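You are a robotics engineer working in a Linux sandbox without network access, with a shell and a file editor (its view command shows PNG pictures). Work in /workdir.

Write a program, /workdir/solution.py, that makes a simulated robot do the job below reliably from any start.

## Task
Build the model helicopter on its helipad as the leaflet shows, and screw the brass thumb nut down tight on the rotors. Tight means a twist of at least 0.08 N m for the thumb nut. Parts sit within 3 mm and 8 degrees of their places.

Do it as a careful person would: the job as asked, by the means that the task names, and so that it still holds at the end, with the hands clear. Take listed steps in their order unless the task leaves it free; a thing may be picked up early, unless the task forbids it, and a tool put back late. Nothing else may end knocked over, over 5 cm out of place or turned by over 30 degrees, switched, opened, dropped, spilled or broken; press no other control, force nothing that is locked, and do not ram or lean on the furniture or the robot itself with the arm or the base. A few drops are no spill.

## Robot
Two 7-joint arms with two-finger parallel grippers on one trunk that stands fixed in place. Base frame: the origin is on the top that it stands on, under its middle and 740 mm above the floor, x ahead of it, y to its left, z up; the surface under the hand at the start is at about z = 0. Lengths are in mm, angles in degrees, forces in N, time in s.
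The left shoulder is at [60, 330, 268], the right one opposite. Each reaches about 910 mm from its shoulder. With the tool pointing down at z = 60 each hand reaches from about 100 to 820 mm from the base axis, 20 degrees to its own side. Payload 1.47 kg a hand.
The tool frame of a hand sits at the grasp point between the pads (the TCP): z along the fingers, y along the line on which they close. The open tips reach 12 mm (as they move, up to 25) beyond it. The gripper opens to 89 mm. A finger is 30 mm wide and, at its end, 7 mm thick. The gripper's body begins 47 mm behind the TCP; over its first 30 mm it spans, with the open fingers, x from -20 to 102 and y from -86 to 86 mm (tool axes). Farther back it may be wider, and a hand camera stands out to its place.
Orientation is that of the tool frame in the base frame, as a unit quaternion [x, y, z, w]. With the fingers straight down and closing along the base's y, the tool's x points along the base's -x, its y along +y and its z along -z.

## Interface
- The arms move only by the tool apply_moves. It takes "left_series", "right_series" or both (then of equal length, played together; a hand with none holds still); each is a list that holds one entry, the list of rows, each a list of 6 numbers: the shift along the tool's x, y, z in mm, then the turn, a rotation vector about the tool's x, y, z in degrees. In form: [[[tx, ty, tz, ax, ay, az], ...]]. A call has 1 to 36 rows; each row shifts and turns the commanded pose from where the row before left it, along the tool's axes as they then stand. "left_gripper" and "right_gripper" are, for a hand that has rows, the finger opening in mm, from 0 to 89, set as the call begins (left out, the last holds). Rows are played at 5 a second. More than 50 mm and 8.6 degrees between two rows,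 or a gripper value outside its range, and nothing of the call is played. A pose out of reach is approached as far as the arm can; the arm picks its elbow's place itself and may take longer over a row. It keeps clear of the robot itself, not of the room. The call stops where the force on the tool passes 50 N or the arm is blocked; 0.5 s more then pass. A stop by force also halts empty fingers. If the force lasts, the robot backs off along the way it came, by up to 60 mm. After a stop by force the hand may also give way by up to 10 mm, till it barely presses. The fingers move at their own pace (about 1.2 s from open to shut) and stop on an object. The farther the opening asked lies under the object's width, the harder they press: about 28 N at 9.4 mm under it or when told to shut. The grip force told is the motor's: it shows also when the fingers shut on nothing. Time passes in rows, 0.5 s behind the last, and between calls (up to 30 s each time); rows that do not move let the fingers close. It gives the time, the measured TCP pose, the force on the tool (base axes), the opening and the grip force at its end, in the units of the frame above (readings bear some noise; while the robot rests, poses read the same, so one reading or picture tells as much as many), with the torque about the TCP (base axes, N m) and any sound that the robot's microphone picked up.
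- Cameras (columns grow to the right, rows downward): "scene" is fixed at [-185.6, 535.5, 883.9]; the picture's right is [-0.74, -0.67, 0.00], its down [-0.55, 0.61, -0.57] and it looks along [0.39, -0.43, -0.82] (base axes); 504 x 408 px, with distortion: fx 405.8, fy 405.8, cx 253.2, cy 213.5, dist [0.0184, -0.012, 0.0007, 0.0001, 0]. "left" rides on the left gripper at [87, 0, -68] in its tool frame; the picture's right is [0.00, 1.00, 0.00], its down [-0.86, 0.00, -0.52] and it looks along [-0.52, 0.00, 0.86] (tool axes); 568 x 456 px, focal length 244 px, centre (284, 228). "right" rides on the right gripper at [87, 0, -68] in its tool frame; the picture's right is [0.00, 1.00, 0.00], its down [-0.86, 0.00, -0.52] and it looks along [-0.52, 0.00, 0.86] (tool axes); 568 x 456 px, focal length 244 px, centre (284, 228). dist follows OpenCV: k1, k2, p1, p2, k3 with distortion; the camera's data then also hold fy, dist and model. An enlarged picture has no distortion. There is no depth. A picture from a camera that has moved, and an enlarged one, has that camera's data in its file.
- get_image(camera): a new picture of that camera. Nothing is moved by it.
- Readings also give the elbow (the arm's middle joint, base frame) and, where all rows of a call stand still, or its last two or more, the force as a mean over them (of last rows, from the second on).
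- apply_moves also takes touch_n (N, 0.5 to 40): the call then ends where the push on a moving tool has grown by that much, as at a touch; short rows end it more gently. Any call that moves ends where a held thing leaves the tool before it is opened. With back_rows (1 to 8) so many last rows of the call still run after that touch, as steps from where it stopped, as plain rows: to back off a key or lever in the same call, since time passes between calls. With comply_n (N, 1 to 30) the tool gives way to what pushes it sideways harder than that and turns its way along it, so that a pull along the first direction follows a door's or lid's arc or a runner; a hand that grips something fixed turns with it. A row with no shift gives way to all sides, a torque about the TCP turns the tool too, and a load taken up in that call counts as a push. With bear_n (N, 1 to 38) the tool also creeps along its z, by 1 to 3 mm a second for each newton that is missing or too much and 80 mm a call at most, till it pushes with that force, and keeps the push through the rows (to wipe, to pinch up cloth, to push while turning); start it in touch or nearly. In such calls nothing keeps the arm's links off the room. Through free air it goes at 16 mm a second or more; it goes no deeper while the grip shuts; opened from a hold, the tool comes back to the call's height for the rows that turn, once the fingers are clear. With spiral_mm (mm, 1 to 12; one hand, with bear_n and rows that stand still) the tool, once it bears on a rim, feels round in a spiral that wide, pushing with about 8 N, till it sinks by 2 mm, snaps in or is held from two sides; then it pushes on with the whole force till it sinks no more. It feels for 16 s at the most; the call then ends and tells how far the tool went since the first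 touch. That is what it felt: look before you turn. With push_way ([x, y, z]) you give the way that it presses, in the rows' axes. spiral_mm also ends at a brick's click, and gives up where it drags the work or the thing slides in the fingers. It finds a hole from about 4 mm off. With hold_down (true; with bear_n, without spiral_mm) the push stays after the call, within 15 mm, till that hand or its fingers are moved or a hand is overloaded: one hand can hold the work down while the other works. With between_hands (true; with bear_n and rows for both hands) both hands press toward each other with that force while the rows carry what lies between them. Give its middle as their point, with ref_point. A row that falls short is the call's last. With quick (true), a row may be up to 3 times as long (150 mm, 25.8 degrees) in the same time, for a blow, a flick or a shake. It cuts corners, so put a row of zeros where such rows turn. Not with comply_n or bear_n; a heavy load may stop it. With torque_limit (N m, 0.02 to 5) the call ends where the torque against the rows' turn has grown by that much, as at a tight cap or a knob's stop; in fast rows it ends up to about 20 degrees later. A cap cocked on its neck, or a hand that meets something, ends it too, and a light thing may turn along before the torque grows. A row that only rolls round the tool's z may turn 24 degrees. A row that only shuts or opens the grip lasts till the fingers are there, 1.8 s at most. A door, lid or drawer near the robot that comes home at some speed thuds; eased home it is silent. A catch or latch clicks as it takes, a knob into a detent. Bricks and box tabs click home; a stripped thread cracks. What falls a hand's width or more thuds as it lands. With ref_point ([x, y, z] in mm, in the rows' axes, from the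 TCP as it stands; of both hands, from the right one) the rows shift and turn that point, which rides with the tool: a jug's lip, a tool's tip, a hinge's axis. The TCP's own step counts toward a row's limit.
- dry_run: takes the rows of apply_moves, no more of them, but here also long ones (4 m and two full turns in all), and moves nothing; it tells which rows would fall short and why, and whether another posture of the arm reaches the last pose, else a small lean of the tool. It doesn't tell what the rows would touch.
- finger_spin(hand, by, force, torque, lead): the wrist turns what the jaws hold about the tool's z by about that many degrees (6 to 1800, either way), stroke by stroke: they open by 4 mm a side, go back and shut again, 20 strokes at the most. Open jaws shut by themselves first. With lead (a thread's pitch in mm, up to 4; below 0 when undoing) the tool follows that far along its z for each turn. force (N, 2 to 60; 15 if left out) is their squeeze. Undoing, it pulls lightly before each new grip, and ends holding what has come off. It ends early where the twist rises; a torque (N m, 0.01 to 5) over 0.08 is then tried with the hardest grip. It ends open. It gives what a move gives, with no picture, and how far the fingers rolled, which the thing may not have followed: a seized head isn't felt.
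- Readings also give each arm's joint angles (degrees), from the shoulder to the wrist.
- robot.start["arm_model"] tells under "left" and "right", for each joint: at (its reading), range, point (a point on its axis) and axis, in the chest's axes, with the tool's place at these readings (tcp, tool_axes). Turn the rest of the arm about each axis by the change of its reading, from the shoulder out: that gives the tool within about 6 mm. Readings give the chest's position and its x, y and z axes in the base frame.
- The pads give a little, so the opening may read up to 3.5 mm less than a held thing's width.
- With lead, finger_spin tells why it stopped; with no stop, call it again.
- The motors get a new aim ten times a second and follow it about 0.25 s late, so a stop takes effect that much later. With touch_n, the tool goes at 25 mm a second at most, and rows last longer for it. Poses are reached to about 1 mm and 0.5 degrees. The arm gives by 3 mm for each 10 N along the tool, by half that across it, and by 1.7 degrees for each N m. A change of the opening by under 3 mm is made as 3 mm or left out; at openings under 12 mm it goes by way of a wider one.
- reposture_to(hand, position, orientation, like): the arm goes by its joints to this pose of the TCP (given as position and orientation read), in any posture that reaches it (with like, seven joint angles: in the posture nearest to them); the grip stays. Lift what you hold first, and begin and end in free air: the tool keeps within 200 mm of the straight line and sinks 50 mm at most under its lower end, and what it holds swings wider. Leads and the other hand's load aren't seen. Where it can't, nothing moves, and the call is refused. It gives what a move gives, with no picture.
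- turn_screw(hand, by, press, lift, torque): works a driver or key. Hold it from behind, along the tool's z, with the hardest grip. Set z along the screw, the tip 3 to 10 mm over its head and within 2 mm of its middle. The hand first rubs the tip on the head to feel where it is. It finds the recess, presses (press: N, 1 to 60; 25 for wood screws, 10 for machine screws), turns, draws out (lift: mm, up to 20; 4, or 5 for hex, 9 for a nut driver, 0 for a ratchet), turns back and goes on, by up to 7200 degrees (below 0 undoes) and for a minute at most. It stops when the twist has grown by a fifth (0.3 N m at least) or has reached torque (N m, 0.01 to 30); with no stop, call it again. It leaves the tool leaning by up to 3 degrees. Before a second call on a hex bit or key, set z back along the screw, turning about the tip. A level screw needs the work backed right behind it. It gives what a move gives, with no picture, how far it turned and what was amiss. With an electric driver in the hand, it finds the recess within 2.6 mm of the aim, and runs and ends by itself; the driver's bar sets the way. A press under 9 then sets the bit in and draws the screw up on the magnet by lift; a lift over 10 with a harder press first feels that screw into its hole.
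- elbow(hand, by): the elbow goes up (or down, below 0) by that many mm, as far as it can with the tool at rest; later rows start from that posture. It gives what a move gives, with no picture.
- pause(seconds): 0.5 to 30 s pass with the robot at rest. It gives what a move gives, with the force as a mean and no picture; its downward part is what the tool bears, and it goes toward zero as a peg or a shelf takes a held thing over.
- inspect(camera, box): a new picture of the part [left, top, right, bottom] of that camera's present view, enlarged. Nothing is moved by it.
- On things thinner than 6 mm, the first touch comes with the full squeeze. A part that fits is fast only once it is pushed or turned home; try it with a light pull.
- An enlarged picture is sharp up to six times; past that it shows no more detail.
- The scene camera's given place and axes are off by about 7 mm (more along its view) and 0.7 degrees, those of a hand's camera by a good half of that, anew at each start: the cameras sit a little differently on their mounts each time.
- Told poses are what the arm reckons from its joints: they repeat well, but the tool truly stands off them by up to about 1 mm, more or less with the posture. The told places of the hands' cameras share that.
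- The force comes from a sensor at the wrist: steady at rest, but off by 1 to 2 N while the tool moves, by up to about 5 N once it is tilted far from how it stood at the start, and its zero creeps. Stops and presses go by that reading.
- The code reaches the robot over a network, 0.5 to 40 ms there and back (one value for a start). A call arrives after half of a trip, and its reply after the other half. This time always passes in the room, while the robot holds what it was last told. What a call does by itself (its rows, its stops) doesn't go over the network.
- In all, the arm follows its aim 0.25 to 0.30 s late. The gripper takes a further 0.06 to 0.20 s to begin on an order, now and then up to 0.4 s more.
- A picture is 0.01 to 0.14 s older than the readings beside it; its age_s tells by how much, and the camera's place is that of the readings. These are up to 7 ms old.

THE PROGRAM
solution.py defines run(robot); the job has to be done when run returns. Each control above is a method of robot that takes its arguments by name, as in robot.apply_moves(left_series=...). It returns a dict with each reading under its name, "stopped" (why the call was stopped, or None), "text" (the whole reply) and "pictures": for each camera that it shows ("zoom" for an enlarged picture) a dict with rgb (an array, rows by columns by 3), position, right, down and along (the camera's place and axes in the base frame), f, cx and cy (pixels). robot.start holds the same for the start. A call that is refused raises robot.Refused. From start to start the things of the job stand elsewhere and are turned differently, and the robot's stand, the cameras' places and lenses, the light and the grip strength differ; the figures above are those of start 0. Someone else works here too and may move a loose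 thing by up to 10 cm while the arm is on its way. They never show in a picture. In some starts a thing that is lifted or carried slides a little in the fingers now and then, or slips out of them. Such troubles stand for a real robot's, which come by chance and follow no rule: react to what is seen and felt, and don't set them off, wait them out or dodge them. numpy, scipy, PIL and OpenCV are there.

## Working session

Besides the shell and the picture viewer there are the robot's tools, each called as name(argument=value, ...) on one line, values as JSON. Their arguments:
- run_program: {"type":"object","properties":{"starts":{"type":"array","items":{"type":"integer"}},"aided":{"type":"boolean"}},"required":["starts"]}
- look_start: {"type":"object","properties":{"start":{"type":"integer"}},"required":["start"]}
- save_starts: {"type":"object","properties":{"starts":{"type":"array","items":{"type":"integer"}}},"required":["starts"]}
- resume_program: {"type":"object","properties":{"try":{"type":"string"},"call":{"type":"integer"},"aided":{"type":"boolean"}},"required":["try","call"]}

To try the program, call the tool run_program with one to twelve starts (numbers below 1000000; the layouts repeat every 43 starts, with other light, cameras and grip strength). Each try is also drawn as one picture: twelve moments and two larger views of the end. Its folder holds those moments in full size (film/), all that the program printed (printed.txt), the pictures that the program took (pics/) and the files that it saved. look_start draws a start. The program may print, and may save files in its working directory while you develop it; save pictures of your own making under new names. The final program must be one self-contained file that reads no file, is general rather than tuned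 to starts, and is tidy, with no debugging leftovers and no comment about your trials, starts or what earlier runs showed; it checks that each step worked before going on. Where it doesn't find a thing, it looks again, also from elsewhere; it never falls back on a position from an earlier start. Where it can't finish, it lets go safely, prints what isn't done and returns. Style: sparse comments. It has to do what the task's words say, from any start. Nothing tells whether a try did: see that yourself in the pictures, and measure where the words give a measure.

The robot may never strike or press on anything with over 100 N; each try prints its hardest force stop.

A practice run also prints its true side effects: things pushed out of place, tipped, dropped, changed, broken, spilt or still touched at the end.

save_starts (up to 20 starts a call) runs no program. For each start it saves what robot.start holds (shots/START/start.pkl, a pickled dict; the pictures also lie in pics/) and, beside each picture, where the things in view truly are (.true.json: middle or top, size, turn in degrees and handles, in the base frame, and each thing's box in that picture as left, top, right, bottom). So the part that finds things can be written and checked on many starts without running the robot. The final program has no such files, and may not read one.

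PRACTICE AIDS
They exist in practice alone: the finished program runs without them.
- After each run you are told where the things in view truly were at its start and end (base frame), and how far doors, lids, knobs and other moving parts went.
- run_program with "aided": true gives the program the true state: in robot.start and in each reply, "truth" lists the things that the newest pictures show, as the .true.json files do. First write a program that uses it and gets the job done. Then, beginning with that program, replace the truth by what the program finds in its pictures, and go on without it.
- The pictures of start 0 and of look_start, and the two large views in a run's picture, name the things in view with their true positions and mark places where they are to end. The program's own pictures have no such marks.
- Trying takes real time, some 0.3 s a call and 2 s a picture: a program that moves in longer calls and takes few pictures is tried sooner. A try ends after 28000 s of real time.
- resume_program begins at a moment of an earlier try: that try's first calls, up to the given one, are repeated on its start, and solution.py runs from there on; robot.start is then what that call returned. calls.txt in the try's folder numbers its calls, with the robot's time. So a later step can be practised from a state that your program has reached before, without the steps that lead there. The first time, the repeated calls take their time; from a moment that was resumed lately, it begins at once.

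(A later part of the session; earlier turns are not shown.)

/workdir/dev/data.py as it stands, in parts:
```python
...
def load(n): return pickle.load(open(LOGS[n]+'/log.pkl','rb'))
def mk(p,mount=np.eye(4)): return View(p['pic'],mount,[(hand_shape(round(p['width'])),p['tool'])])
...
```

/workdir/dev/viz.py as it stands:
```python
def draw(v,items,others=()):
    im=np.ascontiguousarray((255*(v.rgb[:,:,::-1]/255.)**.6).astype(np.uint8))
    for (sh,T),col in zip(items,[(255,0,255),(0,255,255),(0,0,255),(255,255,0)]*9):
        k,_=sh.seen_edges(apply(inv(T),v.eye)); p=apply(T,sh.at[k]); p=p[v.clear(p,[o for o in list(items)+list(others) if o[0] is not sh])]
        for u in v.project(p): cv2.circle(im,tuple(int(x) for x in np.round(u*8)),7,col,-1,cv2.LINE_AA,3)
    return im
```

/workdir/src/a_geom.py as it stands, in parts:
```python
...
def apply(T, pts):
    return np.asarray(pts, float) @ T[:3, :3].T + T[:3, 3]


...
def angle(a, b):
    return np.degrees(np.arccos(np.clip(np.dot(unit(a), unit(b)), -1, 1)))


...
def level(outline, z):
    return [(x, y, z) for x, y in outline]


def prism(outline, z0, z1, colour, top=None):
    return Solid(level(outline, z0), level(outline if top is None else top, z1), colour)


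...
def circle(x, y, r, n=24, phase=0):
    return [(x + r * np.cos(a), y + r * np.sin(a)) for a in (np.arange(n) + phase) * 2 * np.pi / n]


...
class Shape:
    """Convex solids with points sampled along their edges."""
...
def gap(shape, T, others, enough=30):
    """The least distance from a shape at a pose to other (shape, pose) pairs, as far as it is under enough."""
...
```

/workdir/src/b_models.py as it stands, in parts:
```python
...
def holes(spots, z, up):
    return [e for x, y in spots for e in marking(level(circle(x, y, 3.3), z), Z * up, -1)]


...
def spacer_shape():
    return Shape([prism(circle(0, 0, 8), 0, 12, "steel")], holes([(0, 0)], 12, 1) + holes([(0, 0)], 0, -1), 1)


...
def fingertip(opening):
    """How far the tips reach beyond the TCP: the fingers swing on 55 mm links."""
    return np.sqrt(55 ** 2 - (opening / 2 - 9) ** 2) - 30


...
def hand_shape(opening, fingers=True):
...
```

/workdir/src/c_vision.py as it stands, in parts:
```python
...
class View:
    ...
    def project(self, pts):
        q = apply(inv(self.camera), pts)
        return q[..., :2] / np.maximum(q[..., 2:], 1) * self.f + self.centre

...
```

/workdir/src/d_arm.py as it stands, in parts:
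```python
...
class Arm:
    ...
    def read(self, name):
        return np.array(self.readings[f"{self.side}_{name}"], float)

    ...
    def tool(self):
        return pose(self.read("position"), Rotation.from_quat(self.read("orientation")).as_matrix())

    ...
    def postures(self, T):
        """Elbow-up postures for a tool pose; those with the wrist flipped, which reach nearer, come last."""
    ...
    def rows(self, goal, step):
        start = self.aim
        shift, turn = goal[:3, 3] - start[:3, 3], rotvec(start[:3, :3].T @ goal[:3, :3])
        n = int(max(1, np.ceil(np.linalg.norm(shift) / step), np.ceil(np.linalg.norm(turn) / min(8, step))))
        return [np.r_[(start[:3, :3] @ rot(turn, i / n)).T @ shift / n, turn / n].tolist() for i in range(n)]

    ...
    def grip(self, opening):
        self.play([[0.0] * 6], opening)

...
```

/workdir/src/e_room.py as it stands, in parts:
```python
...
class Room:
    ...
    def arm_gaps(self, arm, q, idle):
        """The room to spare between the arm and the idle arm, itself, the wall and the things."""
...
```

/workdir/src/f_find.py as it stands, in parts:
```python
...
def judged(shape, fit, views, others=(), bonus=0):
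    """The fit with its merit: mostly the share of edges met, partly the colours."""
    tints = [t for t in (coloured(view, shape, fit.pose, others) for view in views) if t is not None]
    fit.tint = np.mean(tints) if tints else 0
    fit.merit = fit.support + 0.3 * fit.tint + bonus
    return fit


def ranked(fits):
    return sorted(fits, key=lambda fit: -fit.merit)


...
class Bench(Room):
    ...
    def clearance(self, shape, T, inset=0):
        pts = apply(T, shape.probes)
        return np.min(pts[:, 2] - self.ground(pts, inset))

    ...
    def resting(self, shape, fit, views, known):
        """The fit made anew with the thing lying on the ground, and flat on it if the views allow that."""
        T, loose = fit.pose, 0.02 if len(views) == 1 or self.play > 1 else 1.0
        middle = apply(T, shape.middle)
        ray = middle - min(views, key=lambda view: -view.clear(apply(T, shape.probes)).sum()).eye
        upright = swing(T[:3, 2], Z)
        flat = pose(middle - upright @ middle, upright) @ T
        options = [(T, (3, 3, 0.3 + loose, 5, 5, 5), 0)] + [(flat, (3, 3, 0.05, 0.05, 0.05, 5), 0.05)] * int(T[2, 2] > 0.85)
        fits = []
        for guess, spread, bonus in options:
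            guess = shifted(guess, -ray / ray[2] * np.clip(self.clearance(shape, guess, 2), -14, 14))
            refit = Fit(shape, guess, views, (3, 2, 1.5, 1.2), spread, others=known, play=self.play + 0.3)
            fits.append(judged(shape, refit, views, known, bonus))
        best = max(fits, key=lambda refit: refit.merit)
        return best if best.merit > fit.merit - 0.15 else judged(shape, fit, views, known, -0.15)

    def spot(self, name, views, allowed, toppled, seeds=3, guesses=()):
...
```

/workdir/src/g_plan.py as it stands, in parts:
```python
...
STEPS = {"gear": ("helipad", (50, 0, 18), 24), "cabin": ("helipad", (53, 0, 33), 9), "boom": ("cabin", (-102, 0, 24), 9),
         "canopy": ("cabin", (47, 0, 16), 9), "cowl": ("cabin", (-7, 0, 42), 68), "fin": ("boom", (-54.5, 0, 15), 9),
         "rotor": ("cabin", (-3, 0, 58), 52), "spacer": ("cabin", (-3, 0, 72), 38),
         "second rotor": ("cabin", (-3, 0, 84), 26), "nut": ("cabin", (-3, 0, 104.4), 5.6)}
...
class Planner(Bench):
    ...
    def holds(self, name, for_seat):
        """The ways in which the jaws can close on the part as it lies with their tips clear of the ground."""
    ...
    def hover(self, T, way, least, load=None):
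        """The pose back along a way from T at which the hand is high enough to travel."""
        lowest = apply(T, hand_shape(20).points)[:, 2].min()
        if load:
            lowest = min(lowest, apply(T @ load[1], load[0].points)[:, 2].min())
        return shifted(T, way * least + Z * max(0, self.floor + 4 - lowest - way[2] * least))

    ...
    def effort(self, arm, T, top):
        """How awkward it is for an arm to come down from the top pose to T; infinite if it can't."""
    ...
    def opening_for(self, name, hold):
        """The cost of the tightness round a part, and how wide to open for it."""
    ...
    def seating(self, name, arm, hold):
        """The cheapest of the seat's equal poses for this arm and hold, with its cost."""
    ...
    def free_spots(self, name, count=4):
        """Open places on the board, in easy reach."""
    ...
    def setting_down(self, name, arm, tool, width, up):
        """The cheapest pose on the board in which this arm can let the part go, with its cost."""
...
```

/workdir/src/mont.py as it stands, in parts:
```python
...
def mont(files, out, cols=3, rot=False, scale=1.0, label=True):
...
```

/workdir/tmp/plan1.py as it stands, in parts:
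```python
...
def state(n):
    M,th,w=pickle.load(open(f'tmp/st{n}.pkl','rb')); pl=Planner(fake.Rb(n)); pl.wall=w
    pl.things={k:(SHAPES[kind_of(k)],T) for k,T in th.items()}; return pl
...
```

```bash
cd /workdir && cat tmp/a.py; cat dev/data.py dev/fake.py dev/x1.py dev/off.py; cat t4.py; cat t2c.py; ls runs | tail -40
```

```text
import sys; sys.path.insert(0,'/workdir/dev'); sys.path.insert(0,'/workdir/tmp')
from plan1 import *
ims=[]
for n in (0,9,1,5):
    pl=state(n); pl.play=.4; L=load(n); M=pickle.load(open(f'tmp/st{n}.pkl','rb'))[0]
    vs=[mk(p,M[p['side']=='right']) for p in L['close']['spacer']]
    f=pl.measure('spacer',vs,pl.things['spacer'][1]); sh=SHAPES['spacer']
    print(n,[(round(x.merit,2),round(x.support,2),np.round(apply(x.pose,sh.middle),1).tolist(),round(angle(x.pose[:3,2],Z))) for x in pl.last['spacer'][:5]],L['truth']['rotor spacer']['centre'])
    for v in vs:
        u=v.project(apply(f.pose,sh.middle)).astype(int)
        for im in (bgr(v),draw(v,[(sh,f.pose)])): ims.append(cv2.resize(im[u[1]-110:u[1]+110,u[0]-110:u[0]+110],None,fx=1.7,fy=1.7,interpolation=cv2.INTER_CUBIC))
mont(ims,'tmp/a.png',4)
import sys,pickle,glob,time,os
sys.path[:0]=['/workdir/src','/workdir/dev']
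from e_room import *
from mont import mont
exec(open('/workdir/dev/viz.py').read()); exec(open('/workdir/dev/x1.py').read())
LOGS={n:(f'/workdir/runs/023_start{n}' if n in (5,10) else f'/workdir/runs/024_start{n}') for n in range(12)}
def load(n): return pickle.load(open(LOGS[n]+'/log.pkl','rb'))
def mk(p,mount=np.eye(4)): return View(p['pic'],mount,[(hand_shape(round(p['width'])),p['tool'])])
def bgr(v,g=.7): return np.ascontiguousarray((255*(v.rgb[:,:,::-1]/255.)**g).astype(np.uint8))
import pickle,sys,json,numpy as np
sys.path[:0]=['/workdir/src','/workdir/dev']
from d_arm import *
class Rb:
    class Refused(Exception): pass
    def __init__(s,n):
        s.start=pickle.load(open(f'/workdir/shots/{n}/start.pkl','rb')); s.rd=dict(s.start); s.n=0
        s.start['truth']=[t for c in ('scene','left','right') for t in json.load(open(f'/workdir/shots/{n}/pics/000_{c}.true.json'))['things']]
        s.arms={k:Arm(s,k,s.rd) for k in ('left','right')}
    def put(s,side,q,T,dt):
        s.rd.update({f'{side}_joint angles':list(q),f'{side}_position':T[:3,3].tolist(),f'{side}_orientation':Rotation.from_matrix(T[:3,:3]).as_quat().tolist(),'stopped':None}); s.rd['clock']+=dt; s.n+=1
        return dict(s.rd)
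    def reposture_to(s,hand,position,orientation,like):
        return s.put(hand,like,pose(position,Rotation.from_quat(orientation).as_matrix()),.7+np.abs(s.arms[hand].joints-like).max()/50)
    def apply_moves(s,**k):
        side='left' if 'left_series' in k else 'right'; a=s.arms[side]; T=a.tool; q=a.joints
        for r in k[side+'_series'][0]:
            T=T@pose(r[:3],rot(r[3:])); q2=a.solve(T,q); q=q if q2 is None else q2
        if side+'_gripper' in k: s.rd[side+'_gripper_width']=k[side+'_gripper']
        return s.put(side,q,T,.5+.2*len(k[side+'_series'][0]))
    def inspect(s,camera,box):
        C=s.arms[camera].tool@CAMERA; k=568/(box[2]-box[0])
        p=dict(rgb=np.zeros((456,568,3),np.uint8),f=FOCAL*k,cx=(284-box[0])*k,cy=(228-box[1])*k,position=C[:3,3],right=C[:3,0],down=C[:3,1],along=C[:3,2])
        return dict(pictures={'zoom':p,camera:p})
    def get_image(s,camera): return s.inspect(camera if camera!='scene' else 'left',[0,0,568,456])|({'pictures':{'scene':0}} if camera=='scene' else {})
import pickle,time
NAMES={'helipad':'helipad','gear':'landing gear','cabin':'cabin','boom':'tail boom','canopy':'canopy','fin':'tail fin','cowl':'engine cowl','rotor':'rotor','rotor2':'rotor2','spacer':'rotor spacer','nut':'thumb nut'}
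def truth(rs):
    d={}
    for r in rs:
      for t in r.get('truth',[]):
        n=t['name']
        if n=='rotor' and n in d and np.linalg.norm(np.subtract(d[n]['centre'],t['centre']))>5: n+='2'
        d[n]=t
    return d
def tpose(t,kind):
    sh=SHAPES[kind.rstrip('2')]
    return pose(t['centre'][:2]+[t['centre'][2]-sh.middle[2]],rot(Z,t['yaw']))
def pack(a,v): return dict(side=a.side,tool=a.tool,width=a.width,pic=dict(rgb=v.rgb,f=v.f,cx=v.centre[0]+.5,cy=v.centre[1]+.5,position=v.told[:3,3],right=v.told[:3,0],down=v.told[:3,1],along=v.told[:3,2]))
import sys,os; sys.path[:0]=['/workdir','/workdir/dev']
import fake,solution,time
os.chdir('/workdir/tmp')
for n in sys.argv[1:]:
    rb=fake.Rb(int(n)); t=time.time(); solution.run(rb); print('start',n,'calls',rb.n,'clock',rb.rd['clock'],'cpu',time.time()-t)
CLOSE=True
def run(robot):
    room=Room(robot); L,R=room.arms; log={'pano':[],'cal':[],'close':{}}; rs=[robot.start]
    room.things['leaflet']=SHAPES['leaflet'],pose([435,0,0])
    for a,s in ((L,1),(R,-1)):
        T=sighting(np.array([320,s*170,0.]),470,0,15); room.go(a,T,room.posture(a,T))
        log['pano'].append(pack(a,a.panorama())); rs.append(robot.get_image(camera=a.side)); log['plain '+a.side]=rs[-1]['pictures'][a.side]
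    Tr=log['truth']=truth(rs); pickle.dump(log,open('log.pkl','wb'))
    if not CLOSE: return
    t=Tr['helicopter leaflet']; room.things['leaflet']=SHAPES['leaflet'],pose(t['centre'][:2]+[0],rot(Z,t['yaw']+90))@pose([-96.5,0,0])
    room.wall=Tr['helicopter project board']['centre'][1]+600
    for k,n in NAMES.items():
        if n in Tr: room.things[k]=SHAPES[k.rstrip('2')],tpose(Tr[n],k)
    sh,P=room.things['helipad']; pts=apply(P,sh.points)
    for a in (R,L):
        for yaws,leans in (((180,),(0,)),((45,90),(30,)),((270,315),(30,)),((135,225),(-15,))):
            try: log['cal'].append(pack(a,room.observe(pts,'helipad',arms=[a],yaws=yaws,leans=leans)))
            except Trouble as e: print('cal',a.side,yaws,e)
    for k in sorted([k for k in NAMES if k in room.things and k!='helipad'],key=lambda k:-room.things[k][1][1,3]):
        sh,P=room.things[k]; vs=[]; log['close'][k]=[]
        for i in range(2):
            t0=time.process_time()
            try: vs.append(room.observe(apply(P,sh.points),k,vs))
            except Trouble as e: print(k,e); continue
            a=min(room.arms,key=lambda a:np.linalg.norm(a.tool[:3,3]-vs[-1].eye)); log['close'][k].append(pack(a,vs[-1]))
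    log['truth end']=truth([robot.get_image(camera='scene')])
    pickle.dump(log,open('log.pkl','wb'))
NAMES={'helipad':'helipad','gear':'landing gear','cabin':'cabin','boom':'tail boom','canopy':'canopy','fin':'tail fin','cowl':'engine cowl','rotor':'rotor','rotor2':'rotor2','spacer':'rotor spacer','nut':'thumb nut'}
SHAPES['rotor2']=SHAPES['rotor']
CAB=pose([53,0,33]); BOOM=CAB@pose([-102,0,24])
PLACE={'gear':pose([50,0,18]),'cabin':CAB,'boom':BOOM,'canopy':CAB@pose([47,0,16]),'cowl':CAB@pose([-7,0,42]),'fin':BOOM@pose([-54.5,0,15]),
 'rotor':CAB@pose([-3,0,66]),'spacer':CAB@pose([-3,0,72]),'rotor2':CAB@pose([-3,0,80]),'nut':CAB@pose([-3,0,94])}
GR={'gear':(56,0,1.5,24),'cabin':(44,22,22,9),'boom':(21,10,3,9),'canopy':(39,-4,2,9),'cowl':(34,0,3,52),'fin':(14,3,3,9),'rotor':(22,0,2,52),'spacer':(16,0,2,38),'rotor2':(22,0,2,30),'nut':(26,0,3,16)}
def chunk(a,T1,q1=None):
    q0=a.joints; q1=a.posture(T1) if q1 is None else q1
    n=max(1,int(np.ceil(np.abs(q1-q0)[:6].max()/50))); done=0; step=1/n
    while done<1-1e-6:
        t=min(1,done+step); q=q0+(q1-q0)*t
        try:
            a.swing_to(T1 if t>1-1e-6 else a.forward(q)[0],q); done=t
        except a.robot.Refused:
            print('refused',q.round()); step/=2
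            if step<0.02: raise
def view(a,p,w,held=()):
    return View(zoom(a,p,w),a.mount,[(hand_shape(round(a.width)),a.tool)]*0+list(held))
def camat(p,yaw,dist,lean=0):
    Rc=rot(Z,yaw)@rot(Y,lean)@DOWN
    return pose(p-Rc@CAMERA[:3,2]*dist,Rc@CAMERA[:3,:3])@inv(CAMERA)
def rel(A,B):
    D=inv(A)@B; return D[:3,3].round(2),rotvec(D).round(2)
def run(robot):
    s0=pickle.load(open('/workdir/shots/1/start.pkl','rb')); robot.start['arm_model']=s0['arm_model']; import json; robot.start['truth']=json.load(open('/workdir/shots/1/pics/000_scene.true.json'))['things']
    rd=dict(robot.start); L,R=Arm(robot,'left',rd),Arm(robot,'right',rd); T=truth(robot.start); log=[]
    P={k:tpose(T[v]) for k,v in NAMES.items()}
    park={'left':pose([330,430,300],rot(Z,180)@DOWN),'right':pose([330,-430,300],rot(Z,180)@DOWN)}
    L.mount=pose([0.54,-1.09,-0.76],rot([0.04,-0.08,-0.07])); R.mount=pose([-0.08,-1.71,-1.01],rot([-.16,.01,0]))
    L.pad=R.pad=shifted(P['helipad'],Z*1.2)
    built=[(k,PLACE[k]) for k in ('gear','cabin','boom','rotor')]
    for n,a in (('rotor2',R),('nut',R)):
        b=R if a is L else L
        if np.linalg.norm(b.tool[:3,3]-park[b.side][:3,3])>20: chunk(b,park[b.side])
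        w,gx,gz,depth=GR[n]; sh=SHAPES[n]
        yaws={'cabin':(180,),'canopy':(180,),'spacer':range(0,360,30),'nut':range(0,360,30)}.get(n,(0,180))
        best=None
        for y in yaws:
          for py in ((0,180) if n in('gear','rotor','rotor2') else (0,90,180,270) if n in ('spacer','nut') else (0,)):
            g=pose([gx,0,gz+tip(w)],rot(Z,y)@DOWN); pl=PLACE[n]@pose(R=rot(Z,py))
            q1,q2=a.posture(P[n]@g),a.posture(a.pad@pl@g)
            if q1 is None or q2 is None: continue
            c=(q1[5]<0)*500+(q2[5]<0)*500+abs(q1[6])+abs(q2[6])
            if best is None or c<best[0]: best=c,g,pl,q1,q2
        _,g,pl,q1,q2=best
        print('==',n,a.side,q1.round(),q2.round(),round(rd['clock']))
        H=shifted(P[n]@g,Z*130); chunk(a,H,next(a.postures(H,q1[5]<0))); a.grip(w+16)
        vs=[view(a,apply(P[n],sh.middle),sh.radius*2+30)]
        a.move(shifted(P[n]@g,Z*(40 if n!='cabin' else 70))); vs.append(view(a,apply(P[n],sh.middle),sh.radius*2+30))
        f=Fit(sh,P[n],vs,[4,3,2,1.2,.8],spread=(5,5,1,1,1,10)); print(' found',rel(P[n],f.pose),round(f.support,2))
        G=f.pose@g; G=pose(G[:3,3],swing(G[:3,2],-Z)@G[:3,:3])
        a.move(shifted(G,Z*15)); s=a.move(G,10); a.grip(0); held=inv(a.tool)@f.pose; held[1,3]=0
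        print(' grip',s,a.width)
        a.move(shifted(G,Z*150))
        goal=a.pad@pl@inv(held)
        H=shifted(goal,Z*(depth+90)); chunk(a,H,next(a.postures(H,q2[5]<0)))
        stack=[(SHAPES[k],a.pad@p) for k,p in built]
        v=view(a,apply(a.tool@held,sh.middle),sh.radius*2+20)
        v.blockers=[(hand_shape(round(a.width)),a.tool)]
        f=Fit(sh,a.tool@held,[v],[3,2,1.2,.8,.6],spread=(5,1,5,1,5,1),axes=a.tool[:3,:3])
        print(' inhand',rel(held,inv(a.tool)@f.pose),round(f.support,2)); held=inv(a.tool)@f.pose
        log.append((n,'held',v.rgb,draw(v,[(sh,f.pose)])))
        v=view(a,apply(a.pad,[30,0,30]),220,[(sh,a.tool@held),(hand_shape(round(a.width)),a.tool)])
        f=Fit(SHAPES['helipad'],a.pad,[v],[3,2,1.2,.8],spread=(5,5,.3,.1,.1,3),others=stack)
        print(' pad',rel(a.pad,f.pose),round(f.support,2)); a.pad=f.pose
        log.append((n,'pad',v.rgb,draw(v,[(SHAPES['helipad'],a.pad)]+stack)))
        goal=a.pad@pl@inv(held)
        a.move(shifted(goal,Z*(depth+6)),15)
        err=a.aim[:3,3]-a.tool[:3,3]; print(' err',err.round(2)); err[2]=0; goal=shifted(goal,err)
        v=view(a,apply(a.pad@pl,sh.middle),sh.radius*2+40)
        log.append((n,'hover',v.rgb,draw(v,[(sh,a.tool@held),(SHAPES['helipad'],a.pad)]+stack)))
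        s=a.move(shifted(goal,-Z*3),3,touch_n=6)
        print(' down',s,rel(a.pad@pl,a.tool@held),a.read('ft_force'))
        if n!='nut':
            s=a.move(shifted(a.aim,-Z*6),1.5,touch_n=15)
            print(' press',s,rel(a.pad@pl,a.tool@held),a.read('ft_force'))
        else:
            for i in range(4):
                r=a.call('finger_spin',hand=a.side,by=720,lead=1.0,torque=0.12); print(r['text'][:600]); a.aim=a.tool
                print(rel(a.pad@pl,a.tool@held),[t for t in r.get('truth',[]) if 'nut' in t['name']])
                v=view(a,apply(a.pad@pl,sh.middle),120); log.append((n,'spin',v.rgb,v.rgb[:,:,::-1]))
        a.grip(w+14); a.move(shifted(a.aim,Z*(depth+30)),20)
        built.append((n,pl))
        v=view(a,apply(a.pad@pl,sh.middle),sh.radius*2+40); stack=[(SHAPES[k],a.pad@p) for k,p in built]
        f=Fit(sh,a.pad@pl,[v],[3,2,1.2,.8],spread=(.5,.5,5,1,1,5),others=stack[:-1]); print(' after',rel(a.pad@pl,f.pose),round(f.support,2))
        log.append((n,'after',v.rgb,draw(v,stack[::-1])))
        a.move(shifted(a.aim,Z*max(1,260-a.aim[2,3])))
        pickle.dump(log,open('log.pkl','wb'))
002_start0
003_start0
004_start0
005_start1
006_start1
007_start1
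008_start1
009_start1
010_start3
011_start1
012_start1
013_start1
014_start1
015_start1
016_start1
017_start1
018_start1
019_start1
020_start1
021_start1
022_start5
023_start10
023_start3
023_start5
024_start0
024_start1
024_start11
024_start2
024_start3
024_start4
024_start6
024_start7
024_start8
024_start9
025_start1
```

```bash
cd /workdir && python - <<'E'
import re
s=open('src/b_models.py').read()
s=s.replace('''    return Shape([prism(circle(0, 0, 8), 0, 12, "steel")], holes([(0, 0)], 12, 1) + holes([(0, 0)], 0, -1), 1)''',
'''    rim, face = circle(0, 0, 8), circle(0, 0, 7.5)
    return Shape([prism(face, 0, 0.5, "steel", rim), prism(rim, 0.5, 11.5, "steel"), prism(rim, 11.5, 12, "steel", face)],
                 holes([(0, 0)], 12, 1) + holes([(0, 0)], 0, -1), 1)''')
open('src/b_models.py','w').write(s)
E
python tmp/a.py
```

```text
0 [(np.float64(0.99), np.float64(0.78), [296.1, 249.9, 14.0], 0), (np.float64(0.99), np.float64(0.78), [296.1, 249.9, 14.0], 0), (np.float64(0.99), np.float64(0.78), [296.1, 249.9, 14.0], 0)] [296.0, 251.0, 14.0]
9 [(np.float64(0.93), np.float64(0.75), [317.9, 117.0, 14.0], 0), (np.float64(0.93), np.float64(0.75), [317.9, 117.0, 14.0], 0), (np.float64(0.93), np.float64(0.75), [317.9, 117.0, 14.0], 0), (np.float64(0.93), np.float64(0.75), [317.9, 117.0, 14.0], 0), (np.float64(0.92), np.float64(0.74), [317.9, 117.0, 14.0], 0)] [319.0, 117.0, 14.0]
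1 [(np.float64(0.92), np.float64(0.71), [182.1, 318.5, 14.0], 0), (np.float64(0.92), np.float64(0.71), [182.1, 318.5, 14.0], 0), (np.float64(0.92), np.float64(0.71), [182.1, 318.5, 14.0], 0), (np.float64(0.92), np.float64(0.7), [182.1, 318.5, 14.0], 0), (np.float64(0.92), np.float64(0.71), [182.1, 318.5, 14.0], 0)] [183.0, 319.0, 14.0]
5 [(np.float64(1.02), np.float64(0.84), [178.8, -16.7, 8.9], 90), (np.float64(1.02), np.float64(0.84), [178.8, -16.7, 8.9], 90), (np.float64(1.01), np.float64(0.84), [178.8, -16.6, 9.0], 90), (np.float64(1.01), np.float64(0.84), [178.8, -16.7, 8.9], 90), (np.float64(1.01), np.float64(0.84), [178.8, -16.7, 9.0], 90)] [178.0, -16.0, 7.0]
```

View /workdir/tmp/a.png

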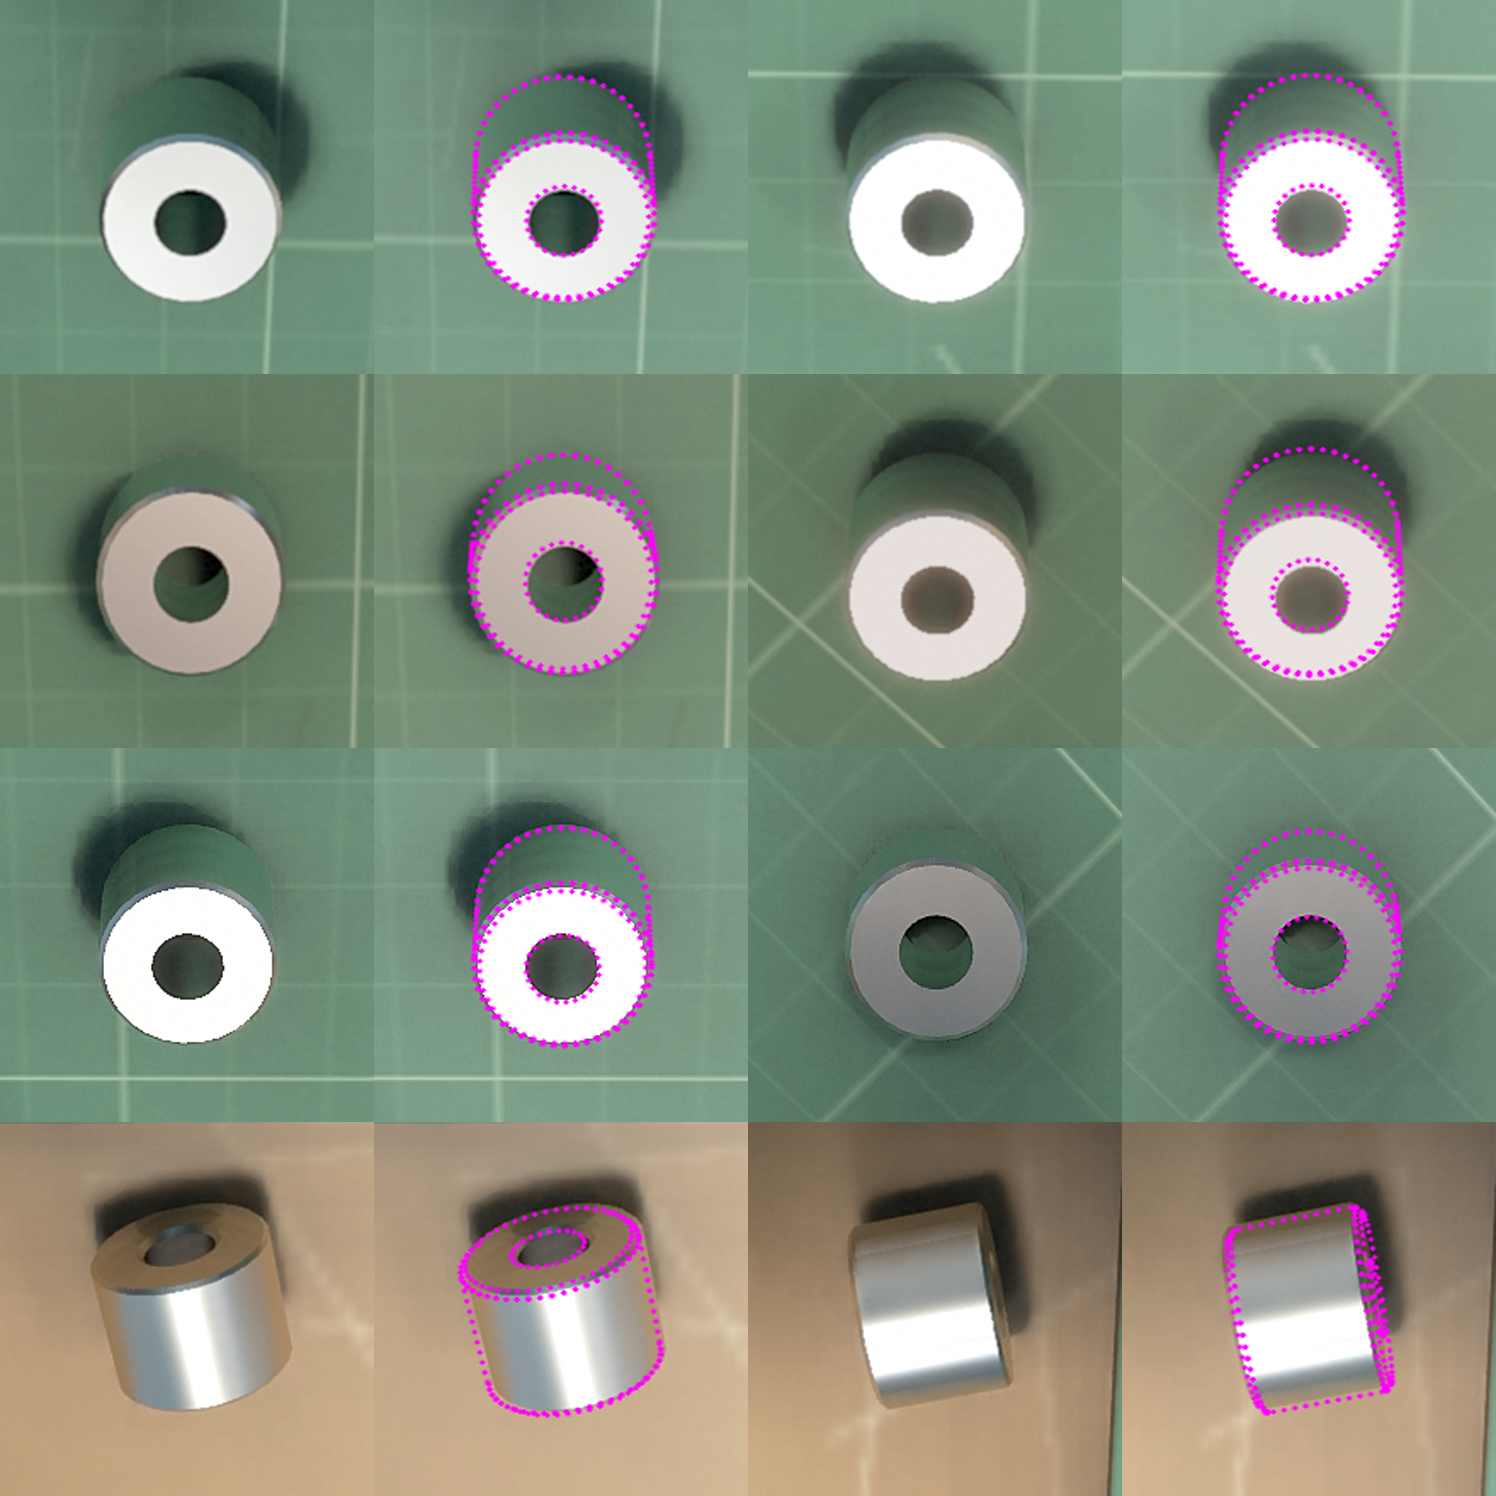

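```bash
cd /workdir && python - <<'E'
s=open('src/b_models.py').read()
s=s.replace("level(circle(x, y, 3.3), z)","level(circle(x, y, 3.2), z)")
open('src/b_models.py','w').write(s)
s=open('src/f_find.py').read()
s=s.replace("""        best = max(fits, key=lambda refit: refit.merit)
        return best if best.merit > fit.merit - 0.15 else judged(shape, fit, views, known, -0.15)
""","""        sunk = max(0, -self.clearance(shape, T, 2) - 1 - self.play)
        return ranked(fits + [judged(shape, fit, views, known, -0.15 - 0.05 * sunk)])[0]
""")
open('src/f_find.py','w').write(s)
E
export OMP_NUM_THREADS=1 OPENBLAS_NUM_THREADS=1
(python tmp/find2.py 0 1 2 3 4 5 > tmp/o1 2>&1 &) ; python tmp/find2.py 6 7 8 9 10 11 > tmp/o2 2>&1; sleep 20; cat tmp/o1 tmp/o2
```

```text
-- 0 t 13
rotor   m 1.00 s 0.73 c 0.74 d [ 0.4 -1.7  0. ] tilt 0/0 yaw -0 wrong 0.33 rival 0.98 t 0.0
fin     m 0.85 s 0.73 c 0.43 d [-1.  -1.1  0.4] tilt 80/80 yaw -4  rival 0.62 t 0.0
  close
canopy  m 1.08 s 0.81 c 0.75 d [-2.  -1.4 -0.5] tilt 0/0 yaw -0  rival 0.62 t 0.7
-- 1 t 11
  close
-- 2 t 11
  close
-- 3 t 10
  close
rotor   m 1.11 s 0.85 c 0.69 d [-1.6  1.3  0. ] tilt 0/0 yaw 0 wrong 0.31  t 0.6
d rotor m 1.10 s 0.85 c 0.68 d [-1.8  1.2  0. ] tilt 0/0 yaw 0 wrong 0.33  t 0.6
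canopy  m 1.12 s 0.88 c 0.61 d [-2.1  1.9 -0.5] tilt 0/0 yaw 0  rival 0.56 t 0.6
spacer  m 1.03 s 0.89 c 0.45 d [-1.2  0.2  1.8] tilt 35/34 yaw 0   t 1.5
-- 4 t 11
rotor   m 1.13 s 0.83 c 0.84 d [-0.6 -1.2 -0. ] tilt 0/0 yaw -0 wrong 0.39 rival 1.08 t 0.0
  close
cabin   m 1.15 s 0.87 c 0.76 d [-1.4  1.6 -0. ] tilt 0/0 yaw 0  rival 0.72 t 1.5
-- 5 t 16
rotor   m 1.13 s 0.83 c 0.83 d [ 1.5 -1.   0. ] tilt 0/0 yaw -0  rival 1.12 t 0.0
spacer  m 0.95 s 0.79 c 0.54 d [ 0.9 -1.7  1.5] tilt 89/90 yaw 0 wrong 0.75 rival 0.94 t 0.0
  close
spacer  m 1.02 s 0.84 c 0.60 d [ 0.8 -0.7  1.9] tilt 90/90 yaw 0  rival 1.02 t 1.5
-- 6 t 18
gear    m 0.87 s 0.67 c 0.51 d [-0.4  0.7 -0.5] tilt 0/0 yaw -1 wrong 0.64  t 0.0
  close
-- 7 t 10
rotor   m 1.09 s 0.80 c 0.79 d [-4.3  0.3  0. ] tilt 0/0 yaw -1 wrong 0.29 rival 1.06 t 0.0
  close
rotor   m 1.01 s 0.73 c 0.77 d [-2.3  0.6  0. ] tilt 0/0 yaw -1 wrong 0.27  t 0.7
-- 8 t 10
  close
-- 9 t 14
d rotor m 0.88 s 0.59 c 0.82 d [-0.  -0.7  0. ] tilt 0/0 yaw -0  rival 0.82 t 0.0
  close
gear    m 0.95 s 0.79 c 0.39 d [-1.4 -1.6 -0.5] tilt 0/0 yaw 0  rival 0.36 t 1.0
-- 10 t 13
d rotor m 0.89 s 0.73 c 0.51 d [-0.8 -1.5 -0.2] tilt 87/90 yaw -0  rival 0.82 t 0.0
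  close
boom    m 1.15 s 0.88 c 0.72 d [-1.5 -1.4 -0. ] tilt 0/0 yaw -0 wrong 0.51  t 0.8
fin     m 1.16 s 0.85 c 0.86 d [-1.8 -1.1 -0.5] tilt 0/0 yaw -0  rival 0.89 t 0.5
-- 11 t 11
  close
```

```bash
cd /workdir && export OMP_NUM_THREADS=1 OPENBLAS_NUM_THREADS=1
(python tmp/plan1.py 0 1 2 3 4 5 > tmp/o1 2>&1 &) ; python tmp/plan1.py 6 7 8 9 10 11 > tmp/o2 2>&1; sleep 25; cat tmp/o1 tmp/o2
```

```text
-- 0
cabin  l c53/10 w44+16 lean 10>10 s-0 d11.2 F> t1.0
fin    none t0.1 | l c169/83 w14+16 lean 16>68 s4 d-1.5 > tilt 22 drop 0.0 at [250.2 431.8] t2.4
-- 1
gear   l c3/1 w54+16 lean 0>0 s0 d4.5 > t0.1
cabin  r c30/10 w44+16 lean 10>10 s-0 d11.2 > t0.5
boom   l c17/2 w22+16 lean 0>0 s0 d6.0 > t0.1
canopy l c18/1 w42+16 lean 0>0 s0 d4.5 > t0.2
cowl   l c15/2 w34+16 lean 0>0 s0 d6.0 > t0.1
fin    r c68/51 w14+10 lean 20>20 s0 d-0.7 > t0.4
rotor  l c8/2 w22+16 lean 0>0 s0 d6.0 > t0.1
spacer r c35/23 w16+16 lean 10>10 s-4 d3.0 > t4.8
 rotor r c11/2 w22+16 lean 0>0 s0 d6.0 > t0.1
nut    l c12/1 w26+16 lean 0>0 s0 d4.5 > t1.0
-- 2
canopy l c106/77 w42+16 lean 12>0 s0 d-1.5 > t2.4
-- 3
fin    r c78/53 w14+16 lean 10>8 s11 d0.7 > t2.1
spacer l c65/42 w16+16 lean 12>28 s-8 d2.2 > t1.5
-- 4
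canopy l c94/31 w42+6 lean 14>1 s0 d0.8 > t1.0
-- 5
fin    none t0.0 | r c179/66 w30+16 lean 9>68 s8 d0.7 F> tilt 22 drop 0.4 at [304.9 327. ] t0.5
spacer none t0.0 | r c91/10 w16+16 lean 11>68 s8 d1.5 > tilt 32 drop 0.0 at [ 346.3 -292.9] t1.4
nut    r c65/57 w26+16 lean 16>30 s-0 d-0.8 > t1.6
-- 6
canopy r c96/1 w42+16 lean 0>0 s0 d4.5 F>F t2.1
fin    none t0.0 | r c147/55 w30+16 lean 10>68 s4 d0.7 > tilt 22 drop 4.1 at [338.6  77.4] t0.4
-- 7
-- 8
gear   none t3.6 | l c194/96 w54+6 lean 43>20 s-0 d-2.2 > tilt 20 drop -0.0 at [ 194.9 -247.7] t7.4
canopy r c119/53 w42+16 lean 17>10 s4 d0.8 F> t1.2 | r c52/28 w34+16 lean 33>12 s-4 d3.7 > tilt 8 drop -0.0 at [337.7  10.8] t0.8
-- 9
-- 10
fin    none t3.0 | NONE t5.0
 rotor none t0.0 | r c129/43 w3+6 lean 8>44 s-0 d4.5 > tilt 46 drop -0.0 at [ 349.1 -202.1] t4.0
-- 11
```

```bash
cd /workdir && cat > tmp/a.py <<'E'
import sys; sys.path.insert(0,'/workdir/dev'); sys.path.insert(0,'/workdir/tmp')
from plan1 import *
n,name,seat=int(sys.argv[1]),sys.argv[2],int(sys.argv[3])
pl=state(n)
for k in STEPS:
    if k==name: break
    pl.things[k]=pl.things[k][0],pl.seat(k)
    if k=='cabin': pl.floor=62
T=pl.things[name][1]; print(T.round(2), [a.base for a in pl.arms])
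pl.memory,pl.spots={},list(pl.free_spots(name))
hs=pl.holds(name,seat); print(len(hs))
c=collections.Counter(); rows=[]
for h in hs:
    top=pl.hover(h.pick,-h.pick[:3,2],50); e=[pl.effort(a,h.pick,top) for a in pl.arms]
    if min(e)==np.inf: c['reach']+=1; continue
    t,o=pl.opening_for(name,h)
    if t==np.inf: c['tight']+=1; continue
    a=pl.arms[int(np.argmin(e))]
    m,g=pl.seating(name,a,h) if seat else pl.setting_down(name,a,h.tool,h.grip.width,T[2,:3])
    if g is None: c['goal']+=1
    tip=h.tool[:3,:3].T@(apply(h.tool,[0,0,fingertip(h.grip.width)])-h.grip.middle)
    rows.append((h.cost+t+min(e)+min(m,500),h.cost,t,min(e),m,h.grip.width,angle(h.pick[:3,2],-Z),tip[0],tip[2],a.sign))
    if len(rows)>60: break
print(c); print(np.array(sorted(rows)[:12]))
E
for a in "10 fin 0" "2 canopy 1" "8 gear 1" "0 fin 0"; do python tmp/a.py $a; done
```

```text
[[  -1.    -0.1    0.   144.2]
 [   0.1   -1.     0.  -288.5]
 [   0.     0.     1.     8. ]
 [   0.     0.     0.     1. ]] [array([ 59.9, 330. , 267.9]), array([  60.1, -330. ,  267.9])]
678
Counter({'reach': 420, 'tight': 258})
[]
[[  -0.9   -0.3   -0.   198. ]
 [   0.3   -0.9    0.  -283.6]
 [  -0.     0.     1.     8. ]
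 [   0.     0.     0.     1. ]] [array([ 59.9, 329.8, 267.9]), array([  60.1, -330.2,  267.9])]
250
Counter({'tight': 146, 'reach': 62, 'goal': 40})
[[105.5  77.5  14.9   8.1   5.   41.5  12.    0.   -1.5  -1. ]
 [143.   77.5  39.8   8.1  17.6  41.5  12.    0.   -1.5  -1. ]
 [536.6  28.2   0.    8.4   inf  41.5  10.    0.    1.5  -1. ]
 [545.5  37.    0.    8.4   inf  41.5  10.    4.    1.5  -1. ]
 [549.   40.9   0.    8.2   inf  34.   20.    4.    1.5  -1. ]
 [550.   37.5   4.2   8.4   inf  41.5  10.   -4.    3.   -1. ]
 [554.1  46.    0.    8.1   inf  34.   20.    0.    0.   -1. ]
 [555.2  36.4  10.4   8.4   inf  41.5   0.   11.    4.5  -1. ]
 [556.7  48.2   0.    8.4   inf  41.5  10.    8.    1.5  -1. ]
 [559.   50.6   0.    8.4   inf  41.5  20.    0.   -0.7  -1. ]
 [559.   43.5   7.5   8.1   inf  34.   10.   -8.    1.5  -1. ]
 [560.   34.7  17.3   8.1   inf  34.   10.   -4.    1.5  -1. ]]
[[ -0.9  -0.3  -0.1 147. ]
 [  0.3  -0.9  -0.  245.9]
 [ -0.1  -0.1   1.    7.9]
 [  0.    0.    0.    1. ]] [array([ 59.9, 330.1, 267.9]), array([  60.1, -329.9,  267.9])]
446
Counter({'reach': 349, 'tight': 97})
[]
[[   0.    -1.    -0.2  185.1]
 [   0.2    0.2   -1.  -276.2]
 [   1.     0.     0.2   11.5]
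 [   0.     0.     0.     1. ]] [array([ 59.8, 329.9, 268. ]), array([  59.8, -330.1,  268. ])]
1050
Counter({'tight': 136, 'reach': 100, 'goal': 61})
[[543.8  33.5   0.   10.3   inf  14.   40.2   4.    9.   -1. ]
 [544.   25.4   0.   18.6   inf  14.   30.2   0.    7.5  -1. ]
 [544.   25.4   0.   18.6   inf  14.   30.2  -0.    7.5  -1. ]
 [548.5  38.    0.2  10.3   inf  14.   40.2  -0.    5.2  -1. ]
 [550.2  31.6   0.   18.6   inf  14.   30.2  -4.    6.8  -1. ]
 [550.2  31.6   0.   18.6   inf  14.   30.2   4.    6.8  -1. ]
 [551.3  27.7   5.7  17.9   inf  14.   30.2   4.    9.8  -1. ]
 [551.3  27.7   5.7  17.9   inf  14.   30.2  -4.    9.7  -1. ]
 [552.5  42.2   0.   10.3   inf  14.   40.2   4.    6.   -1. ]
 [552.7  34.1   0.   18.6   inf  14.   30.2   0.    4.5  -1. ]
 [552.7  34.1   0.   18.6   inf  14.   30.2  -0.    4.5  -1. ]
 [553.7  43.    0.   10.7   inf  14.   40.2   8.   11.2  -1. ]]
```

```bash
cd /workdir && cat > tmp/b.py <<'E'
import sys; sys.path.insert(0,'/workdir/dev'); sys.path.insert(0,'/workdir/tmp')
from plan1 import *
ims=[]
for n,side,name in ((10,1,'fin'),(8,0,'gear'),(0,1,'fin'),(2,1,'canopy')):
    pl=state(n); L=load(n); M=pickle.load(open(f'tmp/st{n}.pkl','rb'))[0]
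    v=mk(L['pano'][side],M[side]); im=draw(v,pl.plinths+[pl.things[name]])
    u=v.project(pl.things[name][1][:3,3]).astype(int); x0=int(np.clip(u[0]-300,0,1704-600)); y0=int(np.clip(u[1]-250,0,888-500))
    ims.append(im[y0:y0+500,x0:x0+600])
mont(ims,'tmp/a.png',2)
E
python tmp/b.py
```

```text
(no output)
```

View /workdir/tmp/a.png

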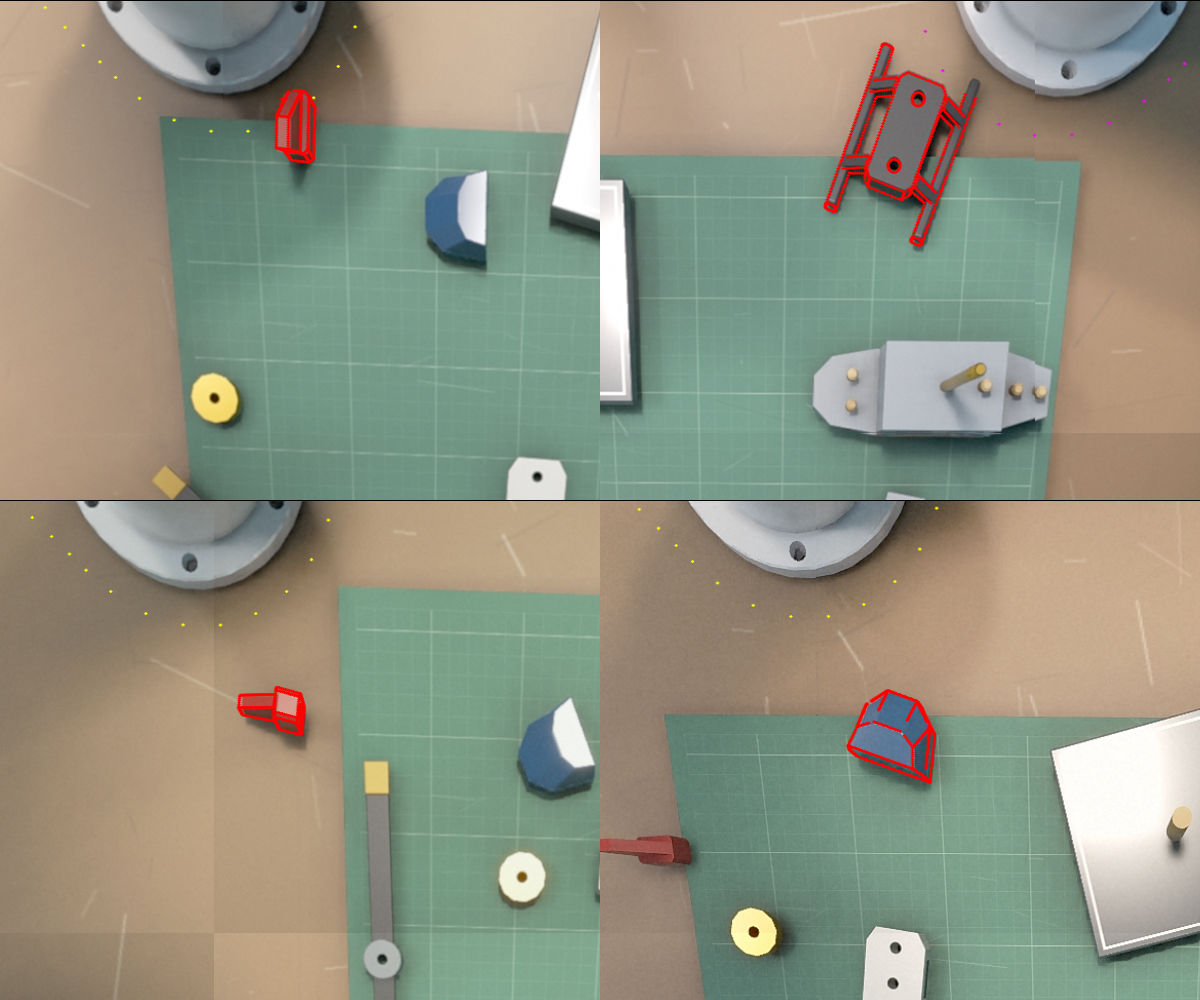

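```bash
cd /workdir && cat t5.py; head -c 5000 runs/025_start1/printed.txt
```

```text
import re
def run(robot):
    room=Room(robot); L,R=room.arms; room.wall=575
    room.things['leaflet']=SHAPES['leaflet'],pose([455,0,0])
    for a in (L,R): room.retire(a)
    u=rot(Z,27)@X; base=R.base*(1,1,0); first=True
    for a in (L,R):
      for yaw,lean in ((0,0),(0,-15),(0,-30),(180,0),(180,15),(180,30),(90,0)):
        Rm=rot(Z,27+yaw)@rot(Y,lean)@DOWN
        Rm=rot(Z,27+yaw+180)@rot(Y,lean)@DOWN
        tip=base+u*(190 if a is L else 170)+Z*12; T=pose(tip-Rm[:,2]*24,Rm); H=shifted(T,Z*130)
        qs=[q for q in a.postures(T) if room.arm_gaps(a,q,room.other(a).rest).min()>10]
        if not qs: print(a.side,yaw,lean,'no posture'); continue
        q=room.posture(a,H,qs[-1] if a is R else qs[0])
        if q is None: print(a.side,yaw,lean,'no hover'); continue
        try: room.go(a,H,q)
        except Trouble as e: print(e); continue
        out=[]
        for w in (30,89):
            a.grip(w)
            rows=[np.r_[Rm.T@(-Z*130),0,0,0].tolist()]+[np.r_[Rm.T@(-u*4),0,0,0].tolist()]*35
            t=robot.dry_run(**{a.side+'_series':[rows]})['text']
            if first: print(t[:600]); first=False
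            m=re.search(r'[Rr]ows? (\d+)',t); k=int(m.group(1)) if m else 0
            r=np.linalg.norm((tip-base)[:2])-4*(k-1); P=shifted(T,-u*4*(k-1)); qq=a.solve(P,q)
            g=None if qq is None else room.arm_gaps(a,qq,room.other(a).joints)[:2].min().round()
            out.append((w,int(r),g,re.sub(r'.*?[Rr]ows? \d+','',t,1,re.S)[:70] if w==30 else ''))
        print(a.side[0],yaw,lean,np.round(Rm[:,2]@u,2),np.round(Rm[:,0]@u,1),'F' if q[5]<0 else '',out)
left hand would fall short: row 19, 20, 21, 22, 23, 24, 25, 26, 27, 28, 29, 30, 31, 32, 33, 34, 35, 36 (row 19: the arm would meet the robot's body; short by 7.0 mm and 0.0 degrees; no clear posture reaches the last pose from here)
l 0 0 0.0 1.0  [(30, 117, np.float64(22.0), ', 20, 21, 22, 23, 24, 25, 26, 27, 28, 29, 30, 31, 32, 33, 34, 35, 36 ('), (89, 117, np.float64(22.0), '')]
l 0 -15 -0.26 1.0  [(30, 89, np.float64(2.0), ', 27, 28, 29, 30, 31, 32, 33, 34, 35, 36 (row 26: the arm would meet t'), (89, 89, np.float64(2.0), '')]
l 0 -30 -0.5 0.9  [(30, 81, np.float64(0.0), ', 29, 30, 31, 32, 33, 34, 35, 36 (row 28: the arm would meet the robot'), (89, 73, np.float64(-7.0), '')]
l 180 0 0.0 -1.0  [(30, 173, np.float64(20.0), ', 6, 7, 8, 9, 10, 11, 12, 13, 14, 15, 16, 17, 18, 19, 20, 21, 22, 23, '), (89, 173, np.float64(20.0), '')]
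l 180 15 -0.26 -1.0  [(30, 141, np.float64(19.0), ', 14, 15, 16, 17, 18, 19, 20, 21, 22, 23, 24, 25, 26, 27, 28, 29, 30, '), (89, 141, np.float64(19.0), '')]
l 180 30 -0.5 -0.9  [(30, 105, np.float64(14.0), ', 23, 24, 25, 26, 27, 28, 29, 30, 31, 32, 33, 34, 35, 36 (row 22: the '), (89, 105, np.float64(14.0), '')]
l 90 0 0.0 0.0  [(30, 141, np.float64(20.0), ', 14, 15, 16, 17, 18, 19, 20, 21, 22, 23, 24, 25, 26, 27, 28, 29, 30, '), (89, 157, np.float64(36.0), '')]
r 0 0 0.0 1.0 F [(30, 122, None, ', 14, 15, 16, 17, 18, 19, 20, 21, 22, 23, 24, 25, 26, 27, 28, 29, 30, '), (89, 122, None, '')]
r 0 -15 -0.26 1.0 F [(30, 98, np.float64(-10.0), ', 20, 21, 22, 23, 24, 25, 26, 27, 28, 29, 30, 31, 32, 33, 34, 35, 36 ('), (89, 98, np.float64(-10.0), '')]
right 0 -30 no hover
right 180 0 no hover
right 180 15 no hover
right 180 30 no hover
r 90 0 0.0 0.0 F [(30, 142, np.float64(20.0), ', 9, 10, 11, 12, 13, 14, 15, 16, 17, 18, 19, 20, 21, 22, 23, 24, 25, 2'), (89, 158, np.float64(36.0), '')]
```

```bash
cd /workdir && cat > tmp/b.py <<'E'
import sys; sys.path.insert(0,'/workdir/dev'); sys.path.insert(0,'/workdir/tmp')
from plan1 import *
n,name,seat=int(sys.argv[1]),sys.argv[2],int(sys.argv[3])
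pl=state(n)
for k in STEPS:
    if k==name: break
    pl.things[k]=pl.things[k][0],pl.seat(k)
    if k=='cabin': pl.floor=62
pl.memory,pl.spots={},list(pl.free_spots(name))
hs=pl.holds(name,seat); rows=[]
for h in hs:
    g=gap(hand_shape(round(h.grip.width)+6),h.pick,pl.plinths,12)
    if g>0:
        top=pl.hover(h.pick,-h.pick[:3,2],50); e=[pl.effort(a,h.pick,top) for a in pl.arms]
        tip=h.tool[:3,:3].T@(apply(h.tool,[0,0,fingertip(h.grip.width)])-h.grip.middle)
        qs=[[ (q.round(),pl.arm_gaps(a,q,a.rest).round()) for q in a.postures(h.pick)][:1] for a in pl.arms]
        rows.append(1)
        if len(rows)<25: print(round(h.cost),h.grip.width,h.pick[:3,2].round(2),h.pick[:3,0].round(1),tip.round(1),round(g,1),np.round(e),pl.opening_for(name,h),qs[0])
print(len(rows))
E
python tmp/b.py 10 fin 0
```

```text
0
```

```bash
cd /workdir && sed -i 's/    if g>0:/    if g>-9:/' tmp/b.py && python tmp/b.py 10 fin 0 | cut -c1-200
```

```text
41 14 [-0.3  0.  -0.9] [ 0.9 -0.1 -0.3] [ 0.   0.  -0.7] -7.7 [ 8. inf] (inf, None) [(array([76., 49.,  0., 77., 21., 63., 59.]), array([ 58., 286., 199., 203., 102.]))]
1
```

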